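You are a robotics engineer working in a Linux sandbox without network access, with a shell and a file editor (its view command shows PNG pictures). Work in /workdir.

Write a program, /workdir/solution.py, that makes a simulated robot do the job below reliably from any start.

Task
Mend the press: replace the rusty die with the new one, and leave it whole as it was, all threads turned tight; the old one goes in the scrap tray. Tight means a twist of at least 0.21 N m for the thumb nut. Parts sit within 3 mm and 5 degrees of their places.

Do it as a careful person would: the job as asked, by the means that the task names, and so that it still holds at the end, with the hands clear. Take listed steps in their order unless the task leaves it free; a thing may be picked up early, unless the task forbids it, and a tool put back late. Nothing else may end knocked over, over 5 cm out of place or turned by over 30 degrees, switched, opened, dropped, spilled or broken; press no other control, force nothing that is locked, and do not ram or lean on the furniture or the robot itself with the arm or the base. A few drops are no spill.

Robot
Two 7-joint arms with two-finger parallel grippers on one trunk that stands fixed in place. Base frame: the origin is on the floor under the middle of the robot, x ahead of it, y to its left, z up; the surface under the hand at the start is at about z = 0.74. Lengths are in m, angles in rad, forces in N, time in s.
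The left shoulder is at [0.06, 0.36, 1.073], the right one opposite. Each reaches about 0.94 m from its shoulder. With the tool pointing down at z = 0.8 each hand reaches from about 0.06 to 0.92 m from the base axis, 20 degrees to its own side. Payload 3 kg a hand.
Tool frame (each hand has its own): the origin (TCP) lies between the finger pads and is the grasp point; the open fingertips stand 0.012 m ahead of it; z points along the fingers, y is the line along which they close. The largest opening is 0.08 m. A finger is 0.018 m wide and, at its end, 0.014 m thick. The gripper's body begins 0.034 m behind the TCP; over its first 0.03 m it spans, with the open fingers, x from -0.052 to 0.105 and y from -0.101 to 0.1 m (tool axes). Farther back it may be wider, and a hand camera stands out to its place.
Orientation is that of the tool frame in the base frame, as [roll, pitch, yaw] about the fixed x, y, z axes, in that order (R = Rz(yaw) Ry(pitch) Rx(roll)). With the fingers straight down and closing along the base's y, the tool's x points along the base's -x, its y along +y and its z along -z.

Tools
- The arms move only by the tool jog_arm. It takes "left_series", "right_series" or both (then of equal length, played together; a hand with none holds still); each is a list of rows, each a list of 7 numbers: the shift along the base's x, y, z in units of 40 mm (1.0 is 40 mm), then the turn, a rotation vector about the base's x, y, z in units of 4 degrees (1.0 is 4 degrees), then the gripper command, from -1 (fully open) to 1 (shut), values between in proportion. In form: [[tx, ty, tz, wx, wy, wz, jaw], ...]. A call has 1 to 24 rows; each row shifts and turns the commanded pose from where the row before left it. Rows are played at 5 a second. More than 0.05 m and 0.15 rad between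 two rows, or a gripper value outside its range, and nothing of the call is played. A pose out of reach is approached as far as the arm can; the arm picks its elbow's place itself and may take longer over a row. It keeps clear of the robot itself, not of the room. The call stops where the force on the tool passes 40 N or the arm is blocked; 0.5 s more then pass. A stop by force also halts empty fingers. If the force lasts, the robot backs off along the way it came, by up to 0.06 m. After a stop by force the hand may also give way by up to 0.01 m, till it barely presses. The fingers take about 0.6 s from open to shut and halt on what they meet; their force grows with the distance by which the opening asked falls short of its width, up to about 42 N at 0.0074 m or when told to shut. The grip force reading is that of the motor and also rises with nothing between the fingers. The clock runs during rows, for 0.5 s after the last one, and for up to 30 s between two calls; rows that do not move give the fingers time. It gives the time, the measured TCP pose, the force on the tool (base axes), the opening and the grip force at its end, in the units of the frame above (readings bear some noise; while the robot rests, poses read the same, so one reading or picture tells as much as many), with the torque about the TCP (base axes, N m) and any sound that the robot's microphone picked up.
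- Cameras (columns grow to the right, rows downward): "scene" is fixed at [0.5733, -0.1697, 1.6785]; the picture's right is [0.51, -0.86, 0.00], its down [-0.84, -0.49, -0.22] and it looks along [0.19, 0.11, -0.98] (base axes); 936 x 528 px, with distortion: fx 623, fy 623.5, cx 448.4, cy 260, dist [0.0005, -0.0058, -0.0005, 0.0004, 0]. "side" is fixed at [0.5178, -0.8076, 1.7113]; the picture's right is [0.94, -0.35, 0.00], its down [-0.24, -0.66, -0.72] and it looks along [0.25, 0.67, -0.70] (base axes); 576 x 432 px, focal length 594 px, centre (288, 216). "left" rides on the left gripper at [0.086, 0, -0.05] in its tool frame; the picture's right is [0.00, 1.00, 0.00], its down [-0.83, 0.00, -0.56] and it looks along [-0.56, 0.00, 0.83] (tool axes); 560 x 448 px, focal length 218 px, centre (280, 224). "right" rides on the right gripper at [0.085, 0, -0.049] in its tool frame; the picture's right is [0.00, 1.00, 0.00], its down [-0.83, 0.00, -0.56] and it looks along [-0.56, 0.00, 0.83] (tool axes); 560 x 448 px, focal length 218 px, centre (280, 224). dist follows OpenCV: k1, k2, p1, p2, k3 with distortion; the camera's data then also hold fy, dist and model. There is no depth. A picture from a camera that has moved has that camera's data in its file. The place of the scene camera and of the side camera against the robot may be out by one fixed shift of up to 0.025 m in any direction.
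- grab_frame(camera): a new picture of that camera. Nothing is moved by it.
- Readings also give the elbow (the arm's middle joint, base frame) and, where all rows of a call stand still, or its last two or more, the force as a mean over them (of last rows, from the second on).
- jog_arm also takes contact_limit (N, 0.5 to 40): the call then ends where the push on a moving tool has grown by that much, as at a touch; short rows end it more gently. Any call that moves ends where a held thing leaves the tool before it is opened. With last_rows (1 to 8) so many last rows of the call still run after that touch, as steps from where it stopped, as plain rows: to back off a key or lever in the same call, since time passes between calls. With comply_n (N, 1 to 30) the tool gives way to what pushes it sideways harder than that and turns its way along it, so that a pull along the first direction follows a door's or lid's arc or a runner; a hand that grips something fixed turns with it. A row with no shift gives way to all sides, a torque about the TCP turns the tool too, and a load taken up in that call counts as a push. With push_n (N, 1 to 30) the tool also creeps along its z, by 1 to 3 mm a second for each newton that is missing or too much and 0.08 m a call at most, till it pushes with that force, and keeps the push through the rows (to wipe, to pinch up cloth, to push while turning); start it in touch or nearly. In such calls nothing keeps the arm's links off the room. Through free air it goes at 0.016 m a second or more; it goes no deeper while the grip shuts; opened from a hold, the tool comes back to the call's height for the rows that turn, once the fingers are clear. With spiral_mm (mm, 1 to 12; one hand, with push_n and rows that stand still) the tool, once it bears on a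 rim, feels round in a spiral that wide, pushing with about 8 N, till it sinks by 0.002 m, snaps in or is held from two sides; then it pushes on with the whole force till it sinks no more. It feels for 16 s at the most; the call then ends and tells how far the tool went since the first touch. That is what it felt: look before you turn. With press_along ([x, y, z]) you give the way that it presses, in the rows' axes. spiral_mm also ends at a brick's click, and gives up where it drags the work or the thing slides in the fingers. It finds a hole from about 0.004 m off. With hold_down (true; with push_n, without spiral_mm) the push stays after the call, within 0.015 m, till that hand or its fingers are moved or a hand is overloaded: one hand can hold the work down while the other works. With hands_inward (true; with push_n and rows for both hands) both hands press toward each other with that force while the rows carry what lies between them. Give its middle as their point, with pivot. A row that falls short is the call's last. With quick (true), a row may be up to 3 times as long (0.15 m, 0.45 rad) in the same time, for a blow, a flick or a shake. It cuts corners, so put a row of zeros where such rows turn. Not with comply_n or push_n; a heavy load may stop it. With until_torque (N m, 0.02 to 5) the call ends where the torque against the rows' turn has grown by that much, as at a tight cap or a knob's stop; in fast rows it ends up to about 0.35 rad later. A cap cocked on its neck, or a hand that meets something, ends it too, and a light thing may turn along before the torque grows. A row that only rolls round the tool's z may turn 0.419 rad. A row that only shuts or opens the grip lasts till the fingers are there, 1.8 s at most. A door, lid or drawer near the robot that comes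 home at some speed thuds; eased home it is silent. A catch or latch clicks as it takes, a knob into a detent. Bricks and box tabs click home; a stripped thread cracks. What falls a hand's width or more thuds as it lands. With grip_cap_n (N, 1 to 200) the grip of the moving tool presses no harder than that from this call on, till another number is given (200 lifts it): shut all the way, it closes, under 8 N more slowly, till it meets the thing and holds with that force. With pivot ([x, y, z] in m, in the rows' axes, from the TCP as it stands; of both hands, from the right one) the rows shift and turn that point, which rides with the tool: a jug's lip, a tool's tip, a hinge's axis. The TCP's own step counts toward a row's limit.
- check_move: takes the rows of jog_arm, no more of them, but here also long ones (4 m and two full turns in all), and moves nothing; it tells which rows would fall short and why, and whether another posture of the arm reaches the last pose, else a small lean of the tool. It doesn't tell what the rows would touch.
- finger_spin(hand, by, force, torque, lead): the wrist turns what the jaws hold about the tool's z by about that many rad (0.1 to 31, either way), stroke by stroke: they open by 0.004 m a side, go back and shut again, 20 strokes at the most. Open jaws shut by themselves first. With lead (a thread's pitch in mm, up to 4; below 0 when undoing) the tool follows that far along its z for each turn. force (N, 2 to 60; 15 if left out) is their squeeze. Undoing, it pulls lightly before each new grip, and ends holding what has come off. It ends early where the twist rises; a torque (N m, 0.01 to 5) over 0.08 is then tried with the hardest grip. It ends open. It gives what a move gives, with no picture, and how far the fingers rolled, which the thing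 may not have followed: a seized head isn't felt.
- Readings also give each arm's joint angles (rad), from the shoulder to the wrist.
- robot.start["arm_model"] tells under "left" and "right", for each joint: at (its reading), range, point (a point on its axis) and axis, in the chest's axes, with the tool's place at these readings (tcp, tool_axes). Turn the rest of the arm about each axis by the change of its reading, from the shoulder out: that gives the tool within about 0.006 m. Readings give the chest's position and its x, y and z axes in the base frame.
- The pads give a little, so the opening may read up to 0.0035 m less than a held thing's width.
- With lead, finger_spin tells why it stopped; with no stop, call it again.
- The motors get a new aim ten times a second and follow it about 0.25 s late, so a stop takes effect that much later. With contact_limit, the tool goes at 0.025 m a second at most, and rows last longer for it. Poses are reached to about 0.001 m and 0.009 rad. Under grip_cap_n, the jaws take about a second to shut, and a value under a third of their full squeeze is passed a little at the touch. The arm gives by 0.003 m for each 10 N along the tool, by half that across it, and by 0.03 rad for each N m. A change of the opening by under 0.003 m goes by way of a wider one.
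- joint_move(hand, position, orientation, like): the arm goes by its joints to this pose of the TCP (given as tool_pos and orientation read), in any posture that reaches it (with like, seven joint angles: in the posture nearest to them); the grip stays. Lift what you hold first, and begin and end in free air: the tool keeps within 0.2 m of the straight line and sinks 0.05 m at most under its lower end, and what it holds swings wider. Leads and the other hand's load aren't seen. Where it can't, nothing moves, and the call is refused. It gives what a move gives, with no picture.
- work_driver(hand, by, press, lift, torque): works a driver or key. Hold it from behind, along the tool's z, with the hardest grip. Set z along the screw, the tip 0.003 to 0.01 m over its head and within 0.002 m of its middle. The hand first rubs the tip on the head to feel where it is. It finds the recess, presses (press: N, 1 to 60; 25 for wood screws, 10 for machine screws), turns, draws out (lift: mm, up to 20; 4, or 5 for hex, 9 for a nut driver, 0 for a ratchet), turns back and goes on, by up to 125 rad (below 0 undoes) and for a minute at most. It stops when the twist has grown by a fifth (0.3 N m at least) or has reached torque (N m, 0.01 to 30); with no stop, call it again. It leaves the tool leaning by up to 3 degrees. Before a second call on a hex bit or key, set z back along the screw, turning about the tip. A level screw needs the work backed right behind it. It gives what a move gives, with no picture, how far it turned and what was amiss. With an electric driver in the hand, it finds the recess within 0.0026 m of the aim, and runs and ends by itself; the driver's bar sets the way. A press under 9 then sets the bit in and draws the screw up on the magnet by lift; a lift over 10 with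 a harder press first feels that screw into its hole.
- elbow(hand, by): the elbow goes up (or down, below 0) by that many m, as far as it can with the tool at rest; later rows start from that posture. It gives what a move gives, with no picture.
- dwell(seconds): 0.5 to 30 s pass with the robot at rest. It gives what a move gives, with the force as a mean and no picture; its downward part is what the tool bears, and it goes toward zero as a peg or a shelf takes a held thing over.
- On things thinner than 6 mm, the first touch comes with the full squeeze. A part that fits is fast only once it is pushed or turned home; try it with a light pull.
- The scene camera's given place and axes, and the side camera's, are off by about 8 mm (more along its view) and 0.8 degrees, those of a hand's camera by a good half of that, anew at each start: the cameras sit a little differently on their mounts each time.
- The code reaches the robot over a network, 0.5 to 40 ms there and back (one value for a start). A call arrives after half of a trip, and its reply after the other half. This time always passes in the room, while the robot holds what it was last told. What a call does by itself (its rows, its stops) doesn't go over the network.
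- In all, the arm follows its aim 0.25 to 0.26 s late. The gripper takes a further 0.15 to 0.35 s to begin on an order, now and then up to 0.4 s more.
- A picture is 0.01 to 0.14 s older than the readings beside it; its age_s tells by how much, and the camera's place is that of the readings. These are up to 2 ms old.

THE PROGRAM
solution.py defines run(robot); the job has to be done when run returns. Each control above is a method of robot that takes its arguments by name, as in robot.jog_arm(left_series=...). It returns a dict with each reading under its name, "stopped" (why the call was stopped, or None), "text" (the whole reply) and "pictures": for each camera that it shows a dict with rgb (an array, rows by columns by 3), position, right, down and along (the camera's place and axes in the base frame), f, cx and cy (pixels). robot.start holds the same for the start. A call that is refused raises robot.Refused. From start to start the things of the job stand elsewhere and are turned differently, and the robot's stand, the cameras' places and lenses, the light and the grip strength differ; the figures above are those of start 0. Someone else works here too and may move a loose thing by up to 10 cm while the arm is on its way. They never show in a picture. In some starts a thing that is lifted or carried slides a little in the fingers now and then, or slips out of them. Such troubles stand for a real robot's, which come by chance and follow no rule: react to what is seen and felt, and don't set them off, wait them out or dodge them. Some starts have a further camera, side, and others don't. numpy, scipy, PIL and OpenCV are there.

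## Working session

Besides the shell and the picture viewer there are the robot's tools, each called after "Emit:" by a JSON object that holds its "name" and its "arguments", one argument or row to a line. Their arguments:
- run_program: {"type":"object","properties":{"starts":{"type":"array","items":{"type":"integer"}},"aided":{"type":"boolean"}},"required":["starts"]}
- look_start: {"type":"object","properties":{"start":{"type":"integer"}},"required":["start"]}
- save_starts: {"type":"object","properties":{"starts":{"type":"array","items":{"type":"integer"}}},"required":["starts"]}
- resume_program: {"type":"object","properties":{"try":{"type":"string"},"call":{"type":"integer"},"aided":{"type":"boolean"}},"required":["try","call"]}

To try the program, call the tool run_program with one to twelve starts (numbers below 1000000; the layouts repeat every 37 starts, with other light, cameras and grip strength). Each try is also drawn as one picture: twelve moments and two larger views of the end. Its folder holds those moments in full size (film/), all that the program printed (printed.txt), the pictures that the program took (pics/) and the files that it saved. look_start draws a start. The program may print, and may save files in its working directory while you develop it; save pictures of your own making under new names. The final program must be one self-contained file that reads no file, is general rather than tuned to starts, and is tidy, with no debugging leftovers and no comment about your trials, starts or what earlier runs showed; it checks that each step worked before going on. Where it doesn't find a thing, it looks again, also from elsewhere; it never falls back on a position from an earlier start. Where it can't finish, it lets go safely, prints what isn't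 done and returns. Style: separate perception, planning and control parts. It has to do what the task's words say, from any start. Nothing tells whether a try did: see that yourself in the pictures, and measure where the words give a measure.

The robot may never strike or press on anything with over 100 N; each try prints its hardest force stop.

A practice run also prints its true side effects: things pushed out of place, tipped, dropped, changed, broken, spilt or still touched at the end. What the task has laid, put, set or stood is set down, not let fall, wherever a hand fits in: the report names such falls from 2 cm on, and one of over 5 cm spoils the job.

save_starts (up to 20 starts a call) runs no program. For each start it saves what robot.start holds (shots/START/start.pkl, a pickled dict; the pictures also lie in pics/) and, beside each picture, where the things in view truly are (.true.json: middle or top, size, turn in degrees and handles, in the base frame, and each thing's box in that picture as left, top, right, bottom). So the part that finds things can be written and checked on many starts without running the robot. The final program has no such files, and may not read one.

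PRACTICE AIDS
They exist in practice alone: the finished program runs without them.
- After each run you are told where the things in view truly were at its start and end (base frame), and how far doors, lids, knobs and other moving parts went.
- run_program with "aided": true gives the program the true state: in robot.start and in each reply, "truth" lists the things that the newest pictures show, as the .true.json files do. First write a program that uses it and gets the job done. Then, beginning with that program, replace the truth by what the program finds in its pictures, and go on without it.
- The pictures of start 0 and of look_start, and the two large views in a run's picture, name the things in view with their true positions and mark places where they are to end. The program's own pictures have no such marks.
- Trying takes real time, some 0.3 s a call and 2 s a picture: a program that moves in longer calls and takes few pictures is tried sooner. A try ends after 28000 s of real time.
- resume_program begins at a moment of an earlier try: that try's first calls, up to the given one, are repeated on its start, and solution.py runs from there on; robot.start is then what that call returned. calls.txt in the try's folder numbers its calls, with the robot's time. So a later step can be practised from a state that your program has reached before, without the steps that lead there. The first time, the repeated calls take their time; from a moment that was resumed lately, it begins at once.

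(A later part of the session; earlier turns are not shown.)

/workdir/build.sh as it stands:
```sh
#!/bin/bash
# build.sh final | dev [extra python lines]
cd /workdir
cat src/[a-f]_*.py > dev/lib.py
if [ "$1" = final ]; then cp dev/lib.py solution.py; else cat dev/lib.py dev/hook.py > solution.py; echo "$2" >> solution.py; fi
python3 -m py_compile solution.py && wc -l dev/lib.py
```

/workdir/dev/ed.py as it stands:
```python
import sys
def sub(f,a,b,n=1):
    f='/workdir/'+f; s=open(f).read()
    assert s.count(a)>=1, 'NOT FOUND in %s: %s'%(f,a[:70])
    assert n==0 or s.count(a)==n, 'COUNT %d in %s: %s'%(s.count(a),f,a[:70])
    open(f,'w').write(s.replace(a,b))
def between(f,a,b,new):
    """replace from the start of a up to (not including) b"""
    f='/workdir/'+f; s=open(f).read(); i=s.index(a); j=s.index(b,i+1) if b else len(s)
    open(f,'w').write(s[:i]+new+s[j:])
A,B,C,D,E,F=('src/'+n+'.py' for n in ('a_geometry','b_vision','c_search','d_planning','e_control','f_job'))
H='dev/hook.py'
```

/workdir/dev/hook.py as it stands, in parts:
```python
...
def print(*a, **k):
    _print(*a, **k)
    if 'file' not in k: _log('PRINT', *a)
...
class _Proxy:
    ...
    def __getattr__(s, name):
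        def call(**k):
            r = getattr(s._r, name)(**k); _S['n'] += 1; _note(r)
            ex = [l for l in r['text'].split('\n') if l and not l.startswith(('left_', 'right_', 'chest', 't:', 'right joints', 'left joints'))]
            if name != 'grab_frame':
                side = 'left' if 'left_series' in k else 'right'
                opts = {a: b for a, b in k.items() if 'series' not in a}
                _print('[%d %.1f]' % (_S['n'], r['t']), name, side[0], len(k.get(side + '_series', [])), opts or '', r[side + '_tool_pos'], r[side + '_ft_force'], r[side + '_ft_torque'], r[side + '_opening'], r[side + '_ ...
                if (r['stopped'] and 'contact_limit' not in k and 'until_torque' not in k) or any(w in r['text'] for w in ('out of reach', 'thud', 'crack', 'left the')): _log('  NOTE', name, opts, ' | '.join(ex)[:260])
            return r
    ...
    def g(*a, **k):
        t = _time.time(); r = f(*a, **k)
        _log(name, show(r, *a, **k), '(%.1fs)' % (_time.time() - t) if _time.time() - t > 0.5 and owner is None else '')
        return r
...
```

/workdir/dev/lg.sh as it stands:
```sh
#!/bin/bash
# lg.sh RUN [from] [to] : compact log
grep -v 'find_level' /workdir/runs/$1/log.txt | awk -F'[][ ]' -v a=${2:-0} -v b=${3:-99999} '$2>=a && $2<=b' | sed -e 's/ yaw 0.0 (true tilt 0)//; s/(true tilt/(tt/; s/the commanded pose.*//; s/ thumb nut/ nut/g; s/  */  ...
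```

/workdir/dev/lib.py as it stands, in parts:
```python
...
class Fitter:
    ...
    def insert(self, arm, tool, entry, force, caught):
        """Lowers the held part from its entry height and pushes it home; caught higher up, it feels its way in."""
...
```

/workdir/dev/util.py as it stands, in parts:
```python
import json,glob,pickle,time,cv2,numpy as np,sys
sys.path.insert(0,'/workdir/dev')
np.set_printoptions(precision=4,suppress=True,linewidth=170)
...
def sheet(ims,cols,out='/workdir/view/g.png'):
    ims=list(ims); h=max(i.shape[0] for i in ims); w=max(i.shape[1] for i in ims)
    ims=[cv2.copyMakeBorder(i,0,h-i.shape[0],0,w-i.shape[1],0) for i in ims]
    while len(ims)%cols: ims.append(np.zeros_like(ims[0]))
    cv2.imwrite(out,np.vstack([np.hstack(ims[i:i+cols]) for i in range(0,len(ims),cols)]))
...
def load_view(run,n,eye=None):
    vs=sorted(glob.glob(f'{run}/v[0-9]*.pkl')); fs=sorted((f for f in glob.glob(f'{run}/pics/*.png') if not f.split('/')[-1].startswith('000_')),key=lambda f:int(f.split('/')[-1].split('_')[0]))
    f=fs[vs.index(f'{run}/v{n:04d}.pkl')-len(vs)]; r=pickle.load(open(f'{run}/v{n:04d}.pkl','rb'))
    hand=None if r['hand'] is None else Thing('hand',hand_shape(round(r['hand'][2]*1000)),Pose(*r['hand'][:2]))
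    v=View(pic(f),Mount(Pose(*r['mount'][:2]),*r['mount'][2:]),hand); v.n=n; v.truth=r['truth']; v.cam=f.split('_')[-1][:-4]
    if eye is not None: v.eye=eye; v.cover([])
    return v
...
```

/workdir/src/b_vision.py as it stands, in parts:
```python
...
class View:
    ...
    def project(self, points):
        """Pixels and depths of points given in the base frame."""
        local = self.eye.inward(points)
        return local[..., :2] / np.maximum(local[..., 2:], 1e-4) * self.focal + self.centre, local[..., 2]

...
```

```bash
cd /workdir && for s in 0 28; do echo == $s; dev/lg.sh 020_start$s 190 | tail -12; done; for s in 5 26; do echo == $s; dev/lg.sh 020_start$s 60 | grep -v "placing\|find_held"; done
```

```text
== 0
[194 355s] recognise new die [192, 194] 0.51/0.41 [0.9764 -0.0899 0.7552] yaw -170.5 tilt 148.7 ERR [138.4 126.1 -2.8] yaw 44.5 (tt 30) (4.9s)
[200 363s] recognise new die [196, 198, 200] 0.48/0.48 [0.9962 -0.133 0.7534] yaw -164.3 tilt 90.0 ERR [158.2 83. -4.6] yaw 50.7 (tt 30) (4.0s)
[210 372s] recognise new die [202, 204, 206, 208, 210] 0.52/0.50 [0.995 -0.1277 0.7534] yaw -163.7 tilt 90.0 ERR [157. 88.3 -4.6] yaw 51.3 (tt 30) (4.3s)
[210 372s] best_any_grasp None 
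[210 372s] PRINT Stopped, because the new die lies where no hand can take it. Not done: fit the new die; put the bridge back; screw the right nut on tight; screw the left nut on tight.
[211 380s] END real 413
== 28
[193 363s] recognise new die [189, 191, 193] 0.55/0.43 [0.9203 -0.1156 0.7528] yaw -32.1 tilt 0.0 ERR [-0.7 -0.6 -0.2] yaw 0.9 (tt 0) (3.5s)
[203 373s] recognise new die [195, 197, 199, 201, 203] 0.57/0.45 [0.9218 -0.1156 0.7528] yaw -33.1 tilt 0.0 ERR [0.8 -0.6 -0.2] yaw -0.1 (tt 0) (9.2s)
[203 373s] best_any_grasp None 
[203 373s] PRINT Stopped, because the new die lies where no hand can take it. Not done: fit the new die; put the bridge back; screw the right nut on tight; screw the left nut on tight.
[204 385s] END real 431
== 5
[78 155s] NOTE jog_arm {} stopped in row 4 (right hand): the held thing left the tool; 
[79 159s] PRINT Trouble: the right nut slipped out of the fingers.
[85 166s] recognise right nut [83, 85] 0.36/0.23 [0.8984 -0.0138 0.7593] yaw 6.3 tilt 57.0 ERR [4.4 -2.8 5.3] yaw 0.0 (tt 53) (1.7s)
[91 176s] recognise right nut [87, 89, 91] 0.46/0.38 [0.8939 -0.0096 0.7524] yaw -51.6 tilt 42.8 ERR [-0.1 1.4 -1.6] yaw 0.0 (tt 53) (1.9s)
[91 176s] ===== take_off ['left nut'] real 201
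[151 281s] ===== take_off ['bridge'] real 309
[159 293s] NOTE jog_arm {} stopped in row 10 (right hand): the held thing left the tool; 
[160 297s] PRINT Trouble: the bridge slipped out of the fingers.
[166 304s] recognise bridge [164, 166] 0.67/0.27 [0.6426 -0.0795 0.7745] yaw -5.4 tilt 0.0 ERR [1.6 -1.5 1.5] yaw 0.6 (tt 0) (17.0s)
[166 304s] ===== scrap [] real 348
[182 345s] confirm rusty die 0.62 gap 0.7 mm 0.3 deg [0.6077 0.0708 0.755 ] yaw -0.0 tilt 0.0 ERR [-0.3 0.8 2. ] yaw -0.0 (tt 0)
[195 360s] confirm rusty die 0.54 gap 0.1 mm 0.4 deg [0.8272 0.2072 0.759 ] yaw 0.3 tilt 0.0 ERR [0.2 1.2 2. ] yaw 0.3 (tt 0)
[195 360s] ===== put_back ['new die'] real 398
[199 367s] recognise new die [197, 199] 0.58/0.43 [0.8617 0.0022 0.755 ] yaw 0.7 tilt 0.0 ERR [-0.3 0.2 2. ] yaw -0.3 (tt 0) (5.1s)
[199 367s] best_any_grasp new die left w 0.040 att [-12. -30. -183.] room 0.0026 spare 0.001 (0.7s)
[201 373s] confirm new die 0.61 gap 0.6 mm 0.7 deg [0.8612 0.0017 0.755 ] yaw 1.4 tilt 0.0 ERR [-0.8 -0.3 2. ] yaw 0.4 (tt 0)
[218 402s] confirm new die 0.23 gap 0.1 mm 0.9 deg [0.607 0.0699 0.755 ] yaw -1.1 tilt 0.0 ERR [-1. 0.9 2. ] yaw 0.9 (tt 0)
[218 402s] PRINT Trouble: the new die is not where it was.
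[224 414s] recognise new die [222, 224] 0.56/0.40 [0.6086 0.0691 0.755 ] yaw -1.8 tilt 0.0 ERR [0.6 0.1 2. ] yaw 0.2 (tt 0) (3.2s)
[227 425s] confirm new die 0.73 gap 2.4 mm 0.5 deg [0.6096 0.0669 0.755 ] yaw -1.4 tilt 0.0 ERR [1.6 -2.1 2. ] yaw 0.6 (tt 0)
[241 443s] NOTE jog_arm {'push_n': 10, 'spiral_mm': 4} the right tool went since the first touch: [0.0012, -0.003, -0.0094] | stopped in row 3 (right hand): it sank and bears again, or is he
[245 452s] confirm new die 0.71 gap 2.5 mm 0.7 deg [0.7695 -0.0668 0.767 ] yaw 0.8 tilt 0.0 ERR [1.5 -1.8 2. ] yaw 0.8 (tt 0)
[245 452s] ===== put_back ['bridge'] real 495
[247 454s] confirm bridge 0.65 gap 0.6 mm 0.1 deg [0.6424 -0.0801 0.7745] yaw -5.5 tilt 0.0 ERR [1.4 -2.1 1.5] yaw 0.5 (tt 0)
[262 473s] confirm bridge 0.71 gap 2.6 mm 0.2 deg [0.769 -0.0673 0.8085] yaw 0.3 tilt 0.0 ERR [1. -2.3 1.5] yaw 0.3 (tt 0)
[266 476s] recognise bridge [264, 266] 0.62/0.32 [0.7693 -0.0652 0.8096] yaw 0.1 tilt 0.0 ERR [1.3 -0.2 2.6] yaw 0.1 (tt 0) (18.8s)
[266 476s] ===== fasten ['right nut'] real 537
[266 476s] best_any_grasp None (1.3s)
[266 476s] PRINT Stopped, because the right nut lies where no hand can take it. Not done: screw the right nut on tight; screw the left nut on tight.
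[267 498s] END real 550
== 26
[80 163s] NOTE jog_arm {} stopped in row 9 (right hand): the held thing left the tool; 
[81 167s] PRINT Trouble: the right nut slipped out of the fingers.
[87 173s] recognise right nut [85, 87] 0.41/0.36 [0.7142 -0.1864 0.754 ] yaw -10.4 tilt 90.0 ERR [0.2 0.6 -1. ] yaw 0.0 (tt 90) (1.2s)
[93 183s] recognise right nut [89, 91, 93] 0.41/0.28 [0.7151 -0.1863 0.754 ] yaw -10.1 tilt 90.0 ERR [1.1 0.7 -1. ] yaw 0.0 (tt 90) (2.2s)
[103 200s] recognise right nut [95, 97, 99, 101, 103] 0.34/0.26 [0.7139 -0.1908 0.754 ] yaw 171.5 tilt 90.0 ERR [-0.1 -3.8 -1. ] yaw 0.0 (tt 90) (3.1s)
[113 226s] recognise right nut [107, 110, 112] 0.49/0.47 [0.7125 -0.1901 0.7462] yaw 0.1 tilt 0.0 ERR [-1.5 -3.1 -8.8] yaw 0.0 (tt 90) ; 0.46/0.00 [0.5386 -0.5519 0.754 ] yaw 89.3 tilt 90.0 
[117 237s] recognise right nut [115, 117] 0.44/0.35 [0.7149 -0.1864 0.754 ] yaw -9.1 tilt 90.0 ERR [0.9 0.6 -1. ] yaw 0.0 (tt 90) (1.7s)
[123 246s] recognise right nut [119, 121, 123] 0.32/0.32 [0.7137 -0.1889 0.7462] yaw -122.5 tilt 180.0 ERR [-0.3 -1.9 -8.8] yaw 0.0 (tt 90) (2.5s)
[127 254s] recognise right nut [125, 127] 0.51/0.23 [0.6317 -0.608 0.7574] yaw -49.4 tilt 63.2 ERR [-82.3 -421. 2.4] yaw 0.0 (tt 90) (1.3s)
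[133 263s] recognise right nut [129, 131, 133] 0.42/0.22 [0.7452 -0.6184 0.7522] yaw 173.4 tilt 105.3 ERR [31.2 -431.4 -2.8] yaw 0.0 (tt 90) (1.9s)
[143 278s] recognise right nut [135, 137, 139, 141, 143] 0.36/0.00 [0.7682 -0.0781 0.8261] yaw -0.2 tilt 0.0 ERR [0.2 -121.1 11.1] (3.6s)
[152 297s] recognise right nut [146, 149, 151] 0.63/0.00 [0.9959 0.1697 0.754 ] yaw -11.0 tilt 90.0 ERR [227.9 126.7 -61. ] ; 0.52/0.49 [0.7125 -0.1875 0.7462] yaw -15.1 tilt 0.0 ERR [-1.5 -
[156 308s] recognise right nut [154, 156] 0.45/0.00 [0.9922 0.1778 0.754 ] yaw -169.4 tilt 90.0 ERR [224.2 134.8 -61. ] (1.3s)
[162 314s] recognise right nut [158, 160, 162] 0.49/0.43 [0.9565 0.1552 0.7547] yaw -11.1 tilt 53.0 ERR [188.5 112.2 -60.3] (2.5s)
[162 314s] ===== take_off ['left nut'] real 350
[222 424s] ===== take_off ['bridge'] real 488
[235 448s] ===== scrap [] real 519
[252 476s] confirm rusty die 0.56 gap 1.8 mm 0.1 deg [0.617 0.1288 0.7527] yaw 0.1 tilt 0.0 ERR [-0. -0.2 -0.3] yaw 0.1 (tt 0)
[266 492s] confirm rusty die 0.47 gap 0.5 mm 0.0 deg [0.8308 0.2538 0.7567] yaw 0.2 tilt 0.0 ERR [-0.2 -0.2 -0.3] yaw 0.2 (tt 0)
[266 492s] ===== put_back ['new die'] real 563
[270 497s] recognise new die [268, 270] 0.46/0.38 [0.7806 -0.042 0.8209] yaw -81.2 tilt 2.6 ERR [107.6 -160. 67.9] yaw 40.8 (tt 0) (3.3s)
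[277 516s] recognise new die [273, 275, 277] 0.31/0.30 [0.7692 -0.0201 0.7742] yaw 1.5 tilt 0.0 ERR [96.2 -138.1 21.2] yaw -56.5 (tt 0) (4.9s)
[287 543s] recognise new die [281, 284, 286] 0.71/0.55 [0.6734 0.1188 0.7527] yaw 58.0 tilt 0.0 ERR [0.4 0.8 -0.3] yaw -0.0 (tt 0) ; 0.48/0.00 [0.5489 -0.5082 0.7592] yaw -90.8 tilt 90.0 ERR
[291 563s] recognise new die [289, 291] 0.50/0.40 [0.6736 0.1188 0.7527] yaw 57.5 tilt 0.0 ERR [0.6 0.8 -0.3] yaw -0.5 (tt 0) (3.7s)
[294 575s] confirm new die 0.60 gap 0.9 mm 0.5 deg [0.6741 0.118 0.7527] yaw 58.0 tilt 0.0 ERR [1.1 -0. -0.3]
[308 594s] confirm new die 0.63 gap 1.3 mm 0.1 deg [0.769 -0.0142 0.7647] yaw -0.3 tilt 0.0 ERR [1. 0.8 -0.3] yaw -0.3 (tt 0)
[308 594s] ===== put_back ['bridge'] real 668
[310 597s] confirm bridge 0.67 gap 0.7 mm 0.1 deg [0.6284 -0.1191 0.7722] yaw 0.2 tilt 0.0 ERR [1.4 0.9 -0.8] yaw 0.2 (tt 0)
[325 618s] confirm bridge 0.73 gap 0.8 mm 0.0 deg [0.769 -0.015 0.8062] yaw -0.2 tilt 0.0 ERR [1. -0. -0.8] yaw -0.2 (tt 0)
[325 618s] ===== fasten ['right nut'] real 694
[325 618s] best_any_grasp None (0.7s)
[325 618s] PRINT Stopped, because the right nut lies where no hand can take it. Not done: screw the right nut on tight; screw the left nut on tight.
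[326 623s] END real 698
```

```bash
cd /workdir && ls runs/020_start23 | head -30 | tr '\n' ' '; head -c 600 runs/020_start23/calls.txt; python3 - <<'EOF'
import pickle, numpy as np
s=pickle.load(open('shots/23/start.pkl','rb'))
for side in ('left','right'):
    m=s['arm_model'][side]
    print(side, m if not isinstance(m,dict) else '')
    if isinstance(m,dict):
        for k,v in m.items():
            if isinstance(v,list) and isinstance(v[0],dict):
                for j in v: print('  ',j)
            else: print(k,v)
print([k for k in s]); print(s['chest position'], s['left_joint angles'])
EOF
grep -c "joint 1" runs/0[12]*/moves.txt | grep -v ":0"; grep -oh "joint [0-9][^;]*" runs/0[12]*/moves.txt | sort | uniq -c | sort -rn | head; grep -oh "as far as the arm can: row [0-9]* (row [0-9]*: [^;]*" runs/020*/moves.txt | sed 's/.*: //' | sort | uniq -c
```

```text
calls.txt film film.png log.txt moves.txt pics printed.txt q0052_rec.pkl q0102_held.pkl q0118_rec.pkl q0127_rec.pkl q0136_rec.pkl q0145_rec.pkl q0154_rec.pkl q0163_rec.pkl q0172_rec.pkl q0181_rec.pkl q0190_rec.pkl q0199_rec.pkl q0208_rec.pkl solution.py state0000.pkl state0052.pkl state0106.pkl v0003.pkl v0006.pkl v0008.pkl v0009.pkl v0011.pkl v0013.pkl 1 2.6 s jog_arm
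2 4.9 s jog_arm
3 4.9 s grab_frame
4 8.5 s jog_arm
5 12.0 s jog_arm
6 12.0 s grab_frame
7 15.6 s jog_arm
8 15.6 s grab_frame
9 15.7 s grab_frame
10 24.6 s jog_arm
11 24.6 s grab_frame
12 28.0 s jog_arm
13 28.0 s grab_frame
14 30.6 s jog_arm
15 30.6 s grab_frame
16 32.8 s jog_arm
17 32.8 s grab_frame
18 37.4 s jog_arm
19 41.9 s jog_arm
20 41.9 s grab_frame
21 44.4 s jog_arm
22 44.4 s grab_frame
23 48.0 s jog_arm
24 48.0 s grab_frame
25 51.6 s jog_arm
26 51.6 s grab_frame
27 61.4 s jog_arm
28 64.1 s jog_arm
29 64.1 s grab_frame
30 66.9 s jog_arm
31 69.6 s jog_arm
32 69.6 s grab_fleft 
at [0.09146, -0.09442, 0.07575, 2.12895, 0.00803, 1.10689, 0.16284]
range [[-2.86234, 2.86234], [-1.72788, 1.72788], [-2.86234, 2.86234], [0.10472, 3.03687], [-2.86234, 2.86234], [-0.57596, 3.12414], [-3.64774, 2.07694]]
point [[0.06, 0.36, 0.0], [0.06, 0.36, 0.0], [0.0303, 0.3627, 0.3146], [0.1113, 0.349, 0.3223], [0.4865, 0.2866, 0.2242], [0.4865, 0.2866, 0.2242], [0.5733, 0.2723, 0.1172]]
axis [[0.0, 0.0, -1.0], [0.0913, 0.9958, 0.0], [0.0938, -0.0086, -0.9956], [0.166, 0.9861, 0.0071], [-0.8823, 0.1453, 0.4476], [0.1625, 0.9867, 0.0], [0.0001, 0.0, 1.0]]
slides [False, False, False, False, False, False, False]
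tcp [0.5733, 0.2723, 0.0172]
tool_axes [[-1.0, 0.0003, 0.0001], [0.0003, 1.0, 0.0], [-0.0001, 0.0, -1.0]]
right 
at [0.25255, -0.22777, 0.12793, 2.35288, 0.03403, 1.01508, 0.35954]
range [[-2.86234, 2.86234], [-1.72788, 1.72788], [-2.86234, 2.86234], [0.10472, 3.03687], [-2.86234, 2.86234], [-0.57596, 3.12414], [-3.64774, 2.07694]]
point [[0.06, -0.36, 0.0], [0.06, -0.36, 0.0], [-0.0091, -0.3778, 0.3078], [0.0655, -0.3477, 0.3263], [0.4106, -0.2151, 0.1937], [0.4106, -0.2151, 0.1937], [0.493, -0.1842, 0.0867]]
axis [[0.0, 0.0, 1.0], [-0.2499, 0.9683, 0.0], [-0.2186, -0.0564, 0.9742], [-0.3682, 0.9293, -0.0288], [0.7952, 0.2987, -0.5276], [-0.3515, 0.9362, 0.0001], [-0.0001, 0.0001, -1.0]]
slides [False, False, False, False, False, False, False]
tcp [0.4929, -0.1842, -0.0133]
tool_axes [[-1.0, 0.0004, 0.0001], [0.0004, 1.0, 0.0001], [-0.0001, 0.0001, -1.0]]
['stopped', 'text', 't', 'left_tool_pos', 'left_orientation', 'left_ft_force', 'left_ft_torque', 'left_opening', 'left_finger_force', 'left_joint angles', 'left_elbow', 'right_tool_pos', 'right_orientation', 'right_ft_force', 'right_ft_torque', 'right_opening', 'right_finger_force', 'right_joint angles', 'right_elbow', 'chest position', 'chest axes', 'pictures', 'arm_model']
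[0.0001, -0.0, 1.073] [0.091, -0.094, 0.075, 2.129, 0.009, 1.107, 0.162]
runs/020_start22/moves.txt:52
runs/020_start23/moves.txt:59
    111 joint 1 at its end (1 is at the shoulder)
    111 joint 1 at its end (1 is at the shoulder)
```

```bash
cd /workdir && python3 - <<'EOF'
import sys; sys.path.insert(0,'/workdir/dev')
from ed import *
sub(H,"r[side + '_finger_force'], ' | '.join(ex)[:330]","r[side + '_finger_force'], 'q', ' '.join('%.1f' % q for q in r[side + '_joint angles']), ' | '.join(ex)[:330]")
sub(H,"side = 'left' if 'left_series' in k else 'right'","side = 'left' if 'left_series' in k else k.get('hand', 'right')")
EOF
./build.sh dev "STAGES=[0]"; cat dev/util.py | head -60; cat dev/t9.py
```

```text
1871 dev/lib.py
import json,glob,pickle,time,cv2,numpy as np,sys
sys.path.insert(0,'/workdir/dev')
np.set_printoptions(precision=4,suppress=True,linewidth=170)
def pic(f):
    j=json.load(open(f[:-4]+'.json')); j['rgb']=cv2.imread(f)[...,::-1]; return j
def draw(view,items,scale=2,crop=None,label=''):
    im=np.clip(view.rgb[...,::-1],0,255).astype(np.uint8); im=cv2.resize(im,None,fx=scale,fy=scale,interpolation=cv2.INTER_CUBIC)
    cols=[(0,0,255),(255,0,0),(0,200,0),(255,0,255),(0,255,255),(255,255,0)]
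    cen=None
    for k,(shape,pose) in enumerate(items):
        px=view.outline(shape,pose)[1]
        if cen is None: cen=(view.project(pose.outward((shape.low+shape.high)/2))[0]*scale).astype(int)
        for p in px: cv2.circle(im,(int(((p[0]+.5)*scale-.5)*16),int(((p[1]+.5)*scale-.5)*16)),16,cols[k%6],-1,cv2.LINE_AA,4)
    if crop:
        im=cv2.copyMakeBorder(im,crop,crop,crop,crop,0); cen=np.clip(cen,0,np.array(im.shape[1::-1])-2*crop); im=im[cen[1]+crop//2:cen[1]+crop//2+crop,cen[0]+crop//2:cen[0]+crop//2+crop].copy()
    cv2.putText(im,label,(4,16),0,0.5,(0,255,255),2)
    return im
def sheet(ims,cols,out='/workdir/view/g.png'):
    ims=list(ims); h=max(i.shape[0] for i in ims); w=max(i.shape[1] for i in ims)
    ims=[cv2.copyMakeBorder(i,0,h-i.shape[0],0,w-i.shape[1],0) for i in ims]
    while len(ims)%cols: ims.append(np.zeros_like(ims[0]))
    cv2.imwrite(out,np.vstack([np.hstack(ims[i:i+cols]) for i in range(0,len(ims),cols)]))
import lib
from lib import *
def load_view(run,n,eye=None):
    vs=sorted(glob.glob(f'{run}/v[0-9]*.pkl')); fs=sorted((f for f in glob.glob(f'{run}/pics/*.png') if not f.split('/')[-1].startswith('000_')),key=lambda f:int(f.split('/')[-1].split('_')[0]))
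    f=fs[vs.index(f'{run}/v{n:04d}.pkl')-len(vs)]; r=pickle.load(open(f'{run}/v{n:04d}.pkl','rb'))
    hand=None if r['hand'] is None else Thing('hand',hand_shape(round(r['hand'][2]*1000)),Pose(*r['hand'][:2]))
    v=View(pic(f),Mount(Pose(*r['mount'][:2]),*r['mount'][2:]),hand); v.n=n; v.truth=r['truth']; v.cam=f.split('_')[-1][:-4]
    if eye is not None: v.eye=eye; v.cover([])
    return v
def things_by_name():
    b=Bench(); return {t.name:t for t in [b.press,b.tray,b.block,*b.nuts,b.bridge,b.rusty_die,b.new_die]}
def load_query(f):
    q=pickle.load(open(f,'rb')); run=f.rsplit('/',1)[0]; T=things_by_name()
    q['views']=[load_view(run,n,Pose(p,R)) for n,p,R in q['views']]; q['part']=T[q['part']]
    for n,p,R in q['others']: T[n].pose=Pose(p,R)
    q['others']=[T[n] for n,_,_ in q['others']]
    return q
def true_pose(truth,name,shape,near=None):
    name={'bridge':'punch bridge'}.get(name,'thumb nut' if 'nut' in name else name)
    c=[x for x in truth if x['name']==name]
    if not c: return None
    x=min(c,key=lambda x:0 if near is None else np.linalg.norm(np.array(x['centre'])-near))
    p=Pose(np.array(x['centre'])-(shape.low+shape.high)/2,turn('z',x['yaw']+90)); p.true_tilt=x['tilt']; return p
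from util import *
ims=[]
for f in sys.argv[1:]:
    q=load_query(f); part=q['part']; vs=q['views']
    t=time.time(); r=recognise(part,vs,q['others'],q['level'],q['places'].astype(float),q['any_way'],[Pose(*s) for s in q['seats']],q['count'])
    tp=true_pose(q['truth'],part.name,part.shape,r[0].pose.p if r else None); tr=refine(part.shape,tp,vs,ON_A_PLANE)
    print(f,'%.1fs'%(time.time()-t),'true %.2f'%agreement(part.shape,tr,vs),tp.true_tilt,[(round(m.score,2),round(m.pose.tilt)) for m in r])
    for v in vs[:2]:
        ims.append(draw(v,[(part.shape,tr)]+[(part.shape,m.pose) for m in r[:1]],4,400,label=f[9:]))
        c=v.project(tr.p)[0].astype(int); ims.append(cv2.resize(np.clip(v.rgb[c[1]-50:c[1]+50,c[0]-50:c[0]+50,::-1],0,255).astype(np.uint8),(400,400),interpolation=cv2.INTER_CUBIC))
sheet(ims,4)
```

Emit:
{"name": "run_program", "arguments": {
  "starts": [23,22],
  "aided": true
}}

```text
start 23: the program ran to its end; ended at 67 s after 27 calls; force stops 0; side effects: none; picture: runs/021_start23/film.png
truly, at the start (base frame, m): new die middle [0.753, -0.173, 0.753], turned -145.0 degrees; punch bridge middle [0.768, -0.015, 0.807], turned -90.0 degrees; thumb nut middle [0.768, 0.043, 0.815], turned -90.0 degrees; thumb nut middle [0.768, -0.073, 0.815], turned -90.0 degrees; rusty die middle [0.768, -0.015, 0.765], turned -90.0 degrees; former scrap top [0.828, 0.255, 0.744], turned -90.0 degrees; scrap tray middle [0.828, 0.255, 0.756], turned -90.0 degrees
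truly, at the end (base frame, m): new die middle [0.753, -0.173, 0.753], turned -145.0 degrees; punch bridge middle [0.768, -0.015, 0.807], turned -90.0 degrees; thumb nut middle [0.768, 0.043, 0.815], turned -90.0 degrees; thumb nut middle [0.768, -0.073, 0.815], turned -90.0 degrees; rusty die middle [0.768, -0.015, 0.765], turned -90.0 degrees; former scrap top [0.828, 0.255, 0.744], turned -90.0 degrees
Done: the new die is in, both nuts are tight, and the rusty die is in the scrap tray.

start 22: the program ran to its end; ended at 69 s after 27 calls; force stops 0; side effects: none; picture: runs/021_start22/film.png
truly, at the start (base frame, m): new die middle [0.9, -0.315, 0.753], turned -160.0 degrees; punch bridge middle [0.768, -0.015, 0.807], turned -90.0 degrees; thumb nut middle [0.768, 0.043, 0.815], turned -90.0 degrees; thumb nut middle [0.768, -0.073, 0.815], turned -90.0 degrees; rusty die middle [0.768, -0.015, 0.765], turned -90.0 degrees; former scrap top [0.828, 0.255, 0.744], turned -90.0 degrees; kitting block middle [0.818, -0.265, 0.749], turned -90.0 degrees; scrap tray middle [0.828, 0.255, 0.756], turned -90.0 degrees
truly, at the end (base frame, m): new die middle [0.9, -0.315, 0.753], turned -160.0 degrees; punch bridge middle [0.768, -0.015, 0.807], turned -90.0 degrees; thumb nut middle [0.768, 0.043, 0.815], turned -90.0 degrees; thumb nut middle [0.768, -0.073, 0.815], turned -90.0 degrees; rusty die middle [0.768, -0.015, 0.765], turned -90.0 degrees; former scrap top [0.828, 0.255, 0.744], turned -90.0 degrees
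Done: the new die is in, both nuts are tight, and the rusty die is in the scrap tray.
```

```bash
cd /workdir && for s in 23 22; do sed -e 's/\] \[.*\] 0.0[0-9]* [0-9.-]* q/] q/' runs/021_start$s/moves.txt | cut -c1-120; done
```

```text
[1 2.6] jog_arm r 10  [0.4196, -0.4789, 1.0295] q -0.0 -0.5 -0.3 2.7 -0.2 1.0 -0.2 
[2 4.8] jog_arm l 8  [0.7284, 0.1398, 1.0073] q 0.2 0.7 0.1 1.2 -0.0 1.5 0.3 
[4 8.4] jog_arm l 15  [0.4197, 0.4789, 1.0298] q -0.2 -0.5 -0.2 2.7 -0.1 1.0 -0.2 
[5 12.0] jog_arm r 15  [0.7279, -0.1405, 1.0062] q 0.3 0.7 0.0 1.2 0.0 1.5 0.3 
[7 15.6] jog_arm r 15  [0.42, -0.4801, 1.0316] q -0.0 -0.5 -0.3 2.7 -0.2 1.0 -0.2 
[10 24.2] jog_arm l 22  [0.7342, -0.0228, 0.8626] q 0.5 0.8 0.1 1.4 -0.8 0.7 -1.7 
[12 27.6] jog_arm l 14  [0.7583, 0.0228, 0.8636] q 0.1 0.9 0.4 1.4 -0.0 0.7 -0.9 
[14 30.0] jog_arm l 9  [0.7591, -0.0137, 0.8703] q 0.5 1.1 0.0 0.9 -0.0 1.2 0.3 
[16 32.2] jog_arm l 8  [0.7365, -0.0359, 0.8623] q 0.8 1.0 -0.3 1.2 -0.1 0.8 1.3 
[18 36.9] jog_arm l 20  [0.4188, 0.4802, 1.0296] q 0.3 -0.6 -0.6 2.6 -0.4 1.0 -0.0 
[19 41.2] jog_arm r 18  [0.7865, -0.0461, 0.8827] q 0.3 1.2 0.0 0.7 0.5 1.4 1.3 
[21 43.6] jog_arm r 9  [0.7353, 0.0078, 0.8629] q 0.8 0.9 -0.3 1.3 -0.1 0.8 1.3 
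[23 47.2] jog_arm r 15  [0.7554, -0.055, 0.8616] q 0.0 0.9 0.4 1.5 -0.1 0.6 -0.9 
[25 50.6] jog_arm r 14  [0.7355, -0.002, 0.865] q 0.4 0.8 0.2 1.5 -0.9 0.7 -1.6 
[27 67.3] jog_arm r 22  [0.4204, -0.4808, 1.0279] q -0.2 -0.5 -0.1 2.7 -0.1 0.9 -0.3 
[1 2.8] jog_arm r 11  [0.4192, -0.4807, 1.0315] q -0.1 -0.5 -0.2 2.7 -0.1 1.0 -0.2 
[2 5.3] jog_arm l 9  [0.7265, 0.1403, 1.0082] q 0.2 0.7 0.1 1.2 -0.0 1.5 0.3 
[4 8.9] jog_arm l 15  [0.4207, 0.4806, 1.0314] q -0.2 -0.5 -0.2 2.7 -0.1 1.0 -0.3 
[5 12.6] jog_arm r 15  [0.7278, -0.1392, 1.0078] q 0.3 0.7 0.1 1.2 0.0 1.5 0.3 
[7 16.2] jog_arm r 15  [0.4191, -0.4794, 1.0281] q -0.1 -0.5 -0.2 2.7 -0.1 1.0 -0.2 
[10 24.3] jog_arm l 23  [0.729, -0.0216, 0.8623] q 0.4 0.8 0.1 1.5 -0.9 0.7 -1.7 
[12 27.8] jog_arm l 14  [0.7529, 0.0276, 0.8621] q 0.1 0.9 0.4 1.4 -0.0 0.7 -0.9 
[14 30.4] jog_arm l 10  [0.7539, -0.0081, 0.8706] q 0.5 1.0 0.0 1.0 -0.0 1.1 0.3 
[16 32.6] jog_arm l 8  [0.7314, -0.032, 0.8637] q 0.8 0.9 -0.3 1.3 -0.1 0.8 1.3 
[18 37.2] jog_arm l 19  [0.4202, 0.4784, 1.0279] q 0.3 -0.6 -0.6 2.6 -0.4 1.0 -0.0 
[19 41.6] jog_arm r 18  [0.7836, -0.0447, 0.863] q 0.3 1.2 0.1 0.7 0.5 1.3 1.3 
[21 44.2] jog_arm r 10  [0.7307, 0.0121, 0.8626] q 0.8 0.9 -0.3 1.4 -0.1 0.8 1.3 
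[23 47.9] jog_arm r 15  [0.7502, -0.0485, 0.8634] q 0.0 0.9 0.5 1.5 -0.1 0.6 -0.9 
[25 51.5] jog_arm r 15  [0.7295, -0.0, 0.8631] q 0.4 0.8 0.2 1.5 -0.9 0.7 -1.6 
[27 68.7] jog_arm r 22  [0.4201, -0.4782, 1.0319] q -0.3 -0.5 -0.0 2.7 -0.0 1.0 -0.3 
```

```bash
cd /workdir && python3 - <<'EOF'
import cv2,glob,numpy as np
ims=[]
for s in (0,5,9,14,20,27,30,33,36):
    f=glob.glob(f'shots/{s}/pics/*scene.png')[0]; ims.append(cv2.resize(cv2.imread(f),(624,352)))
cv2.imwrite('view/g.png',np.vstack([np.hstack(ims[i:i+3]) for i in (0,3,6)]))
EOF
```

```text
(no output)
```

View /workdir/view/g.png

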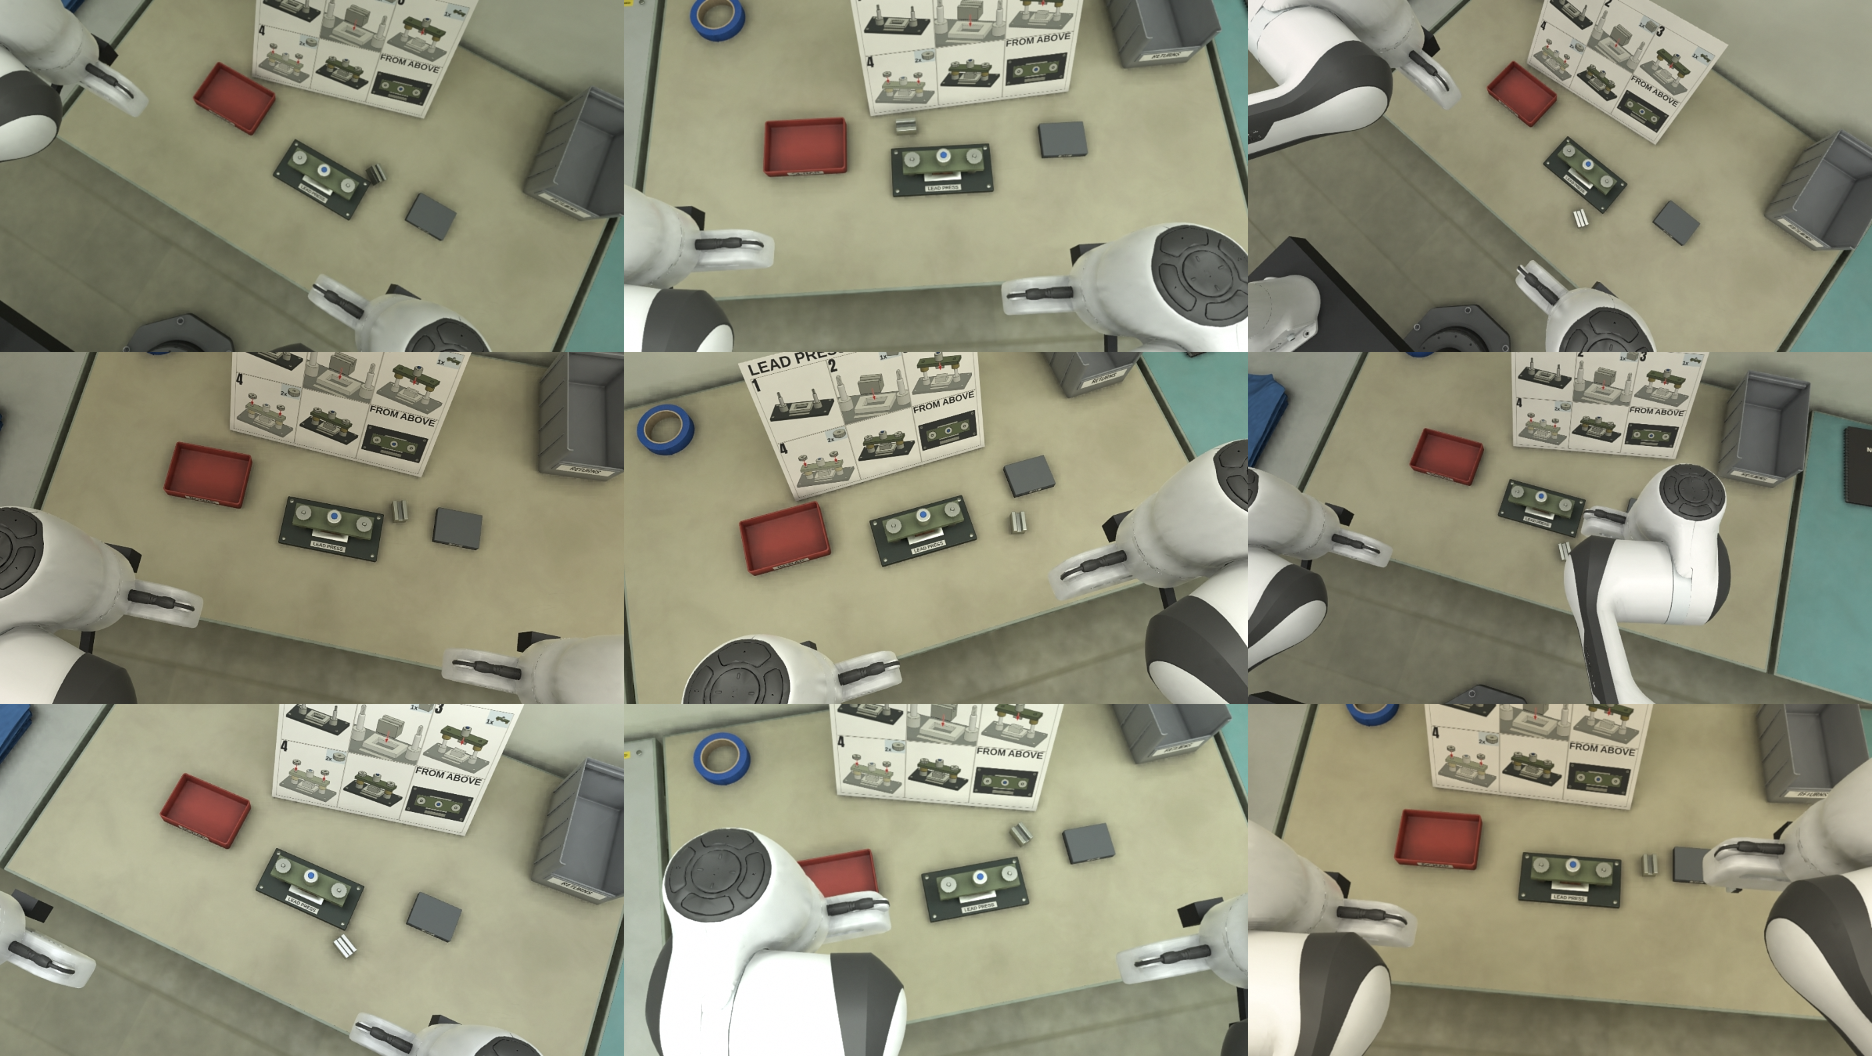

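View /workdir/runs/020_start5/film.png

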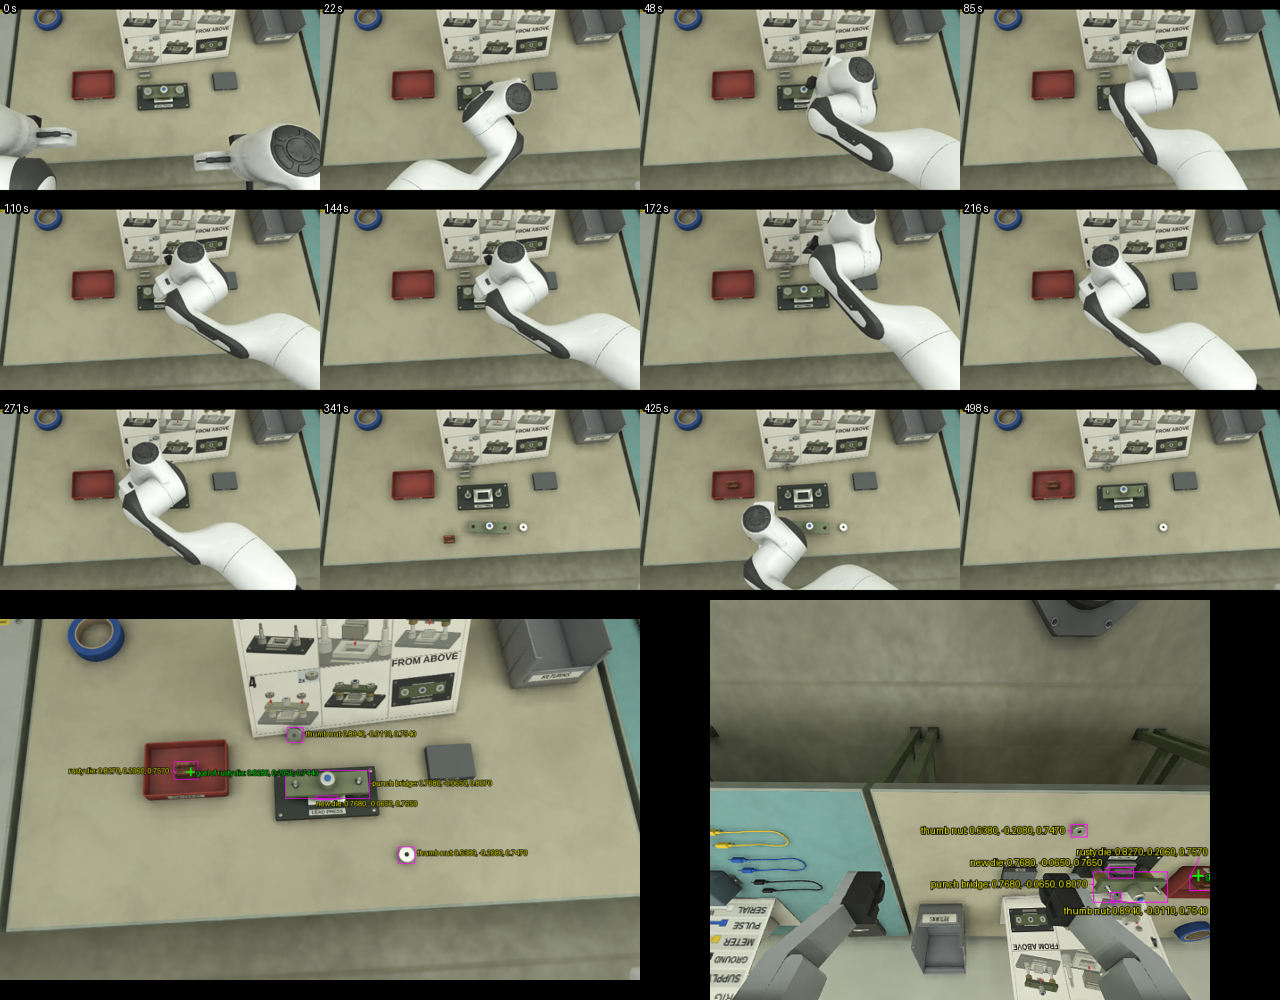

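```bash
cd /workdir && dev/lg.sh 020_start0 0 30 | grep recog; dev/lg.sh 020_start0 165 194 | grep recog; cat > dev/t10.py <<'EOF'
# t10.py RUN x y z n1 n2 ... : crops round a place
from util import *
run='/workdir/runs/'+sys.argv[1]; p=np.array(sys.argv[2:5],float); ims=[]
for n in sys.argv[5:]:
    v=load_view(run,int(n)); c,d=v.project(p); h=int(np.clip(0.05*v.focal[0]/d,20,120))
    im=cv2.copyMakeBorder(np.clip(v.rgb[...,::-1],0,255).astype(np.uint8),200,200,200,200,0); c=np.clip(c.astype(int),-50,v.size+50)+200
    im=cv2.resize(im[c[1]-h:c[1]+h,c[0]-h:c[0]+h],(300,300),interpolation=cv2.INTER_CUBIC); cv2.putText(im,n+' '+v.cam,(4,16),0,0.5,(0,255,255),2); ims.append(im)
sheet(ims,5)
EOF
cd dev; python3 t10.py 020_start26 0.714 -0.187 0.755 83 85 87 89 91 93 95 97 99 101 103 107 110 112 115 117 119 121 123 2>&1 | tail -3; ls ../runs/020_start26/v*.pkl | sed 's/.*v0*//; s/.pkl//' | tr '\n' ' '
```

```text
[27 52s] recognise new die [3, 6, 8] 0.60/0.00 [0.8336 -0.2137 0.7539] yaw -34.5 tilt 0.0 ERR [-4.4 2.3 -4.1] yaw 0.5 (tt 30) (4.1s)
[194 355s] recognise new die [192, 194] 0.51/0.41 [0.9764 -0.0899 0.7552] yaw -170.5 tilt 148.7 ERR [138.4 126.1 -2.8] yaw 44.5 (tt 30) (4.9s)
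    f=fs[vs.index(f'{run}/v{n:04d}.pkl')-len(vs)]; r=pickle.load(open(f'{run}/v{n:04d}.pkl','rb'))
         ~~~~~~~~^^^^^^^^^^^^^^^^^^^^^^^
ValueError: '/workdir/runs/020_start26/v0083.pkl' is not in list
3 6 8 9 11 13 15 17 20 22 24 26 85 87 89 91 93 95 97 99 101 103 107 110 112 113 115 117 119 121 123 125 127 129 131 133 135 137 139 141 143 146 149 151 152 154 156 158 160 162 218 231 244 252 260 261 266 268 270 273 275 277 281 284 286 287 289 291 294 301 308 310 317 325 
```

```bash
cd /workdir/dev; python3 t10.py 020_start26 0.714 -0.187 0.755 85 87 89 91 93 95 97 99 101 103 107 110 112 115 117 119 121 123 146 149 && cp ../view/g.png ../view/g1.png && python3 t10.py 020_start0 0.838 -0.216 0.758 3 6 8 192 194 196 198 200 202 204
```

```text
(no output)
```

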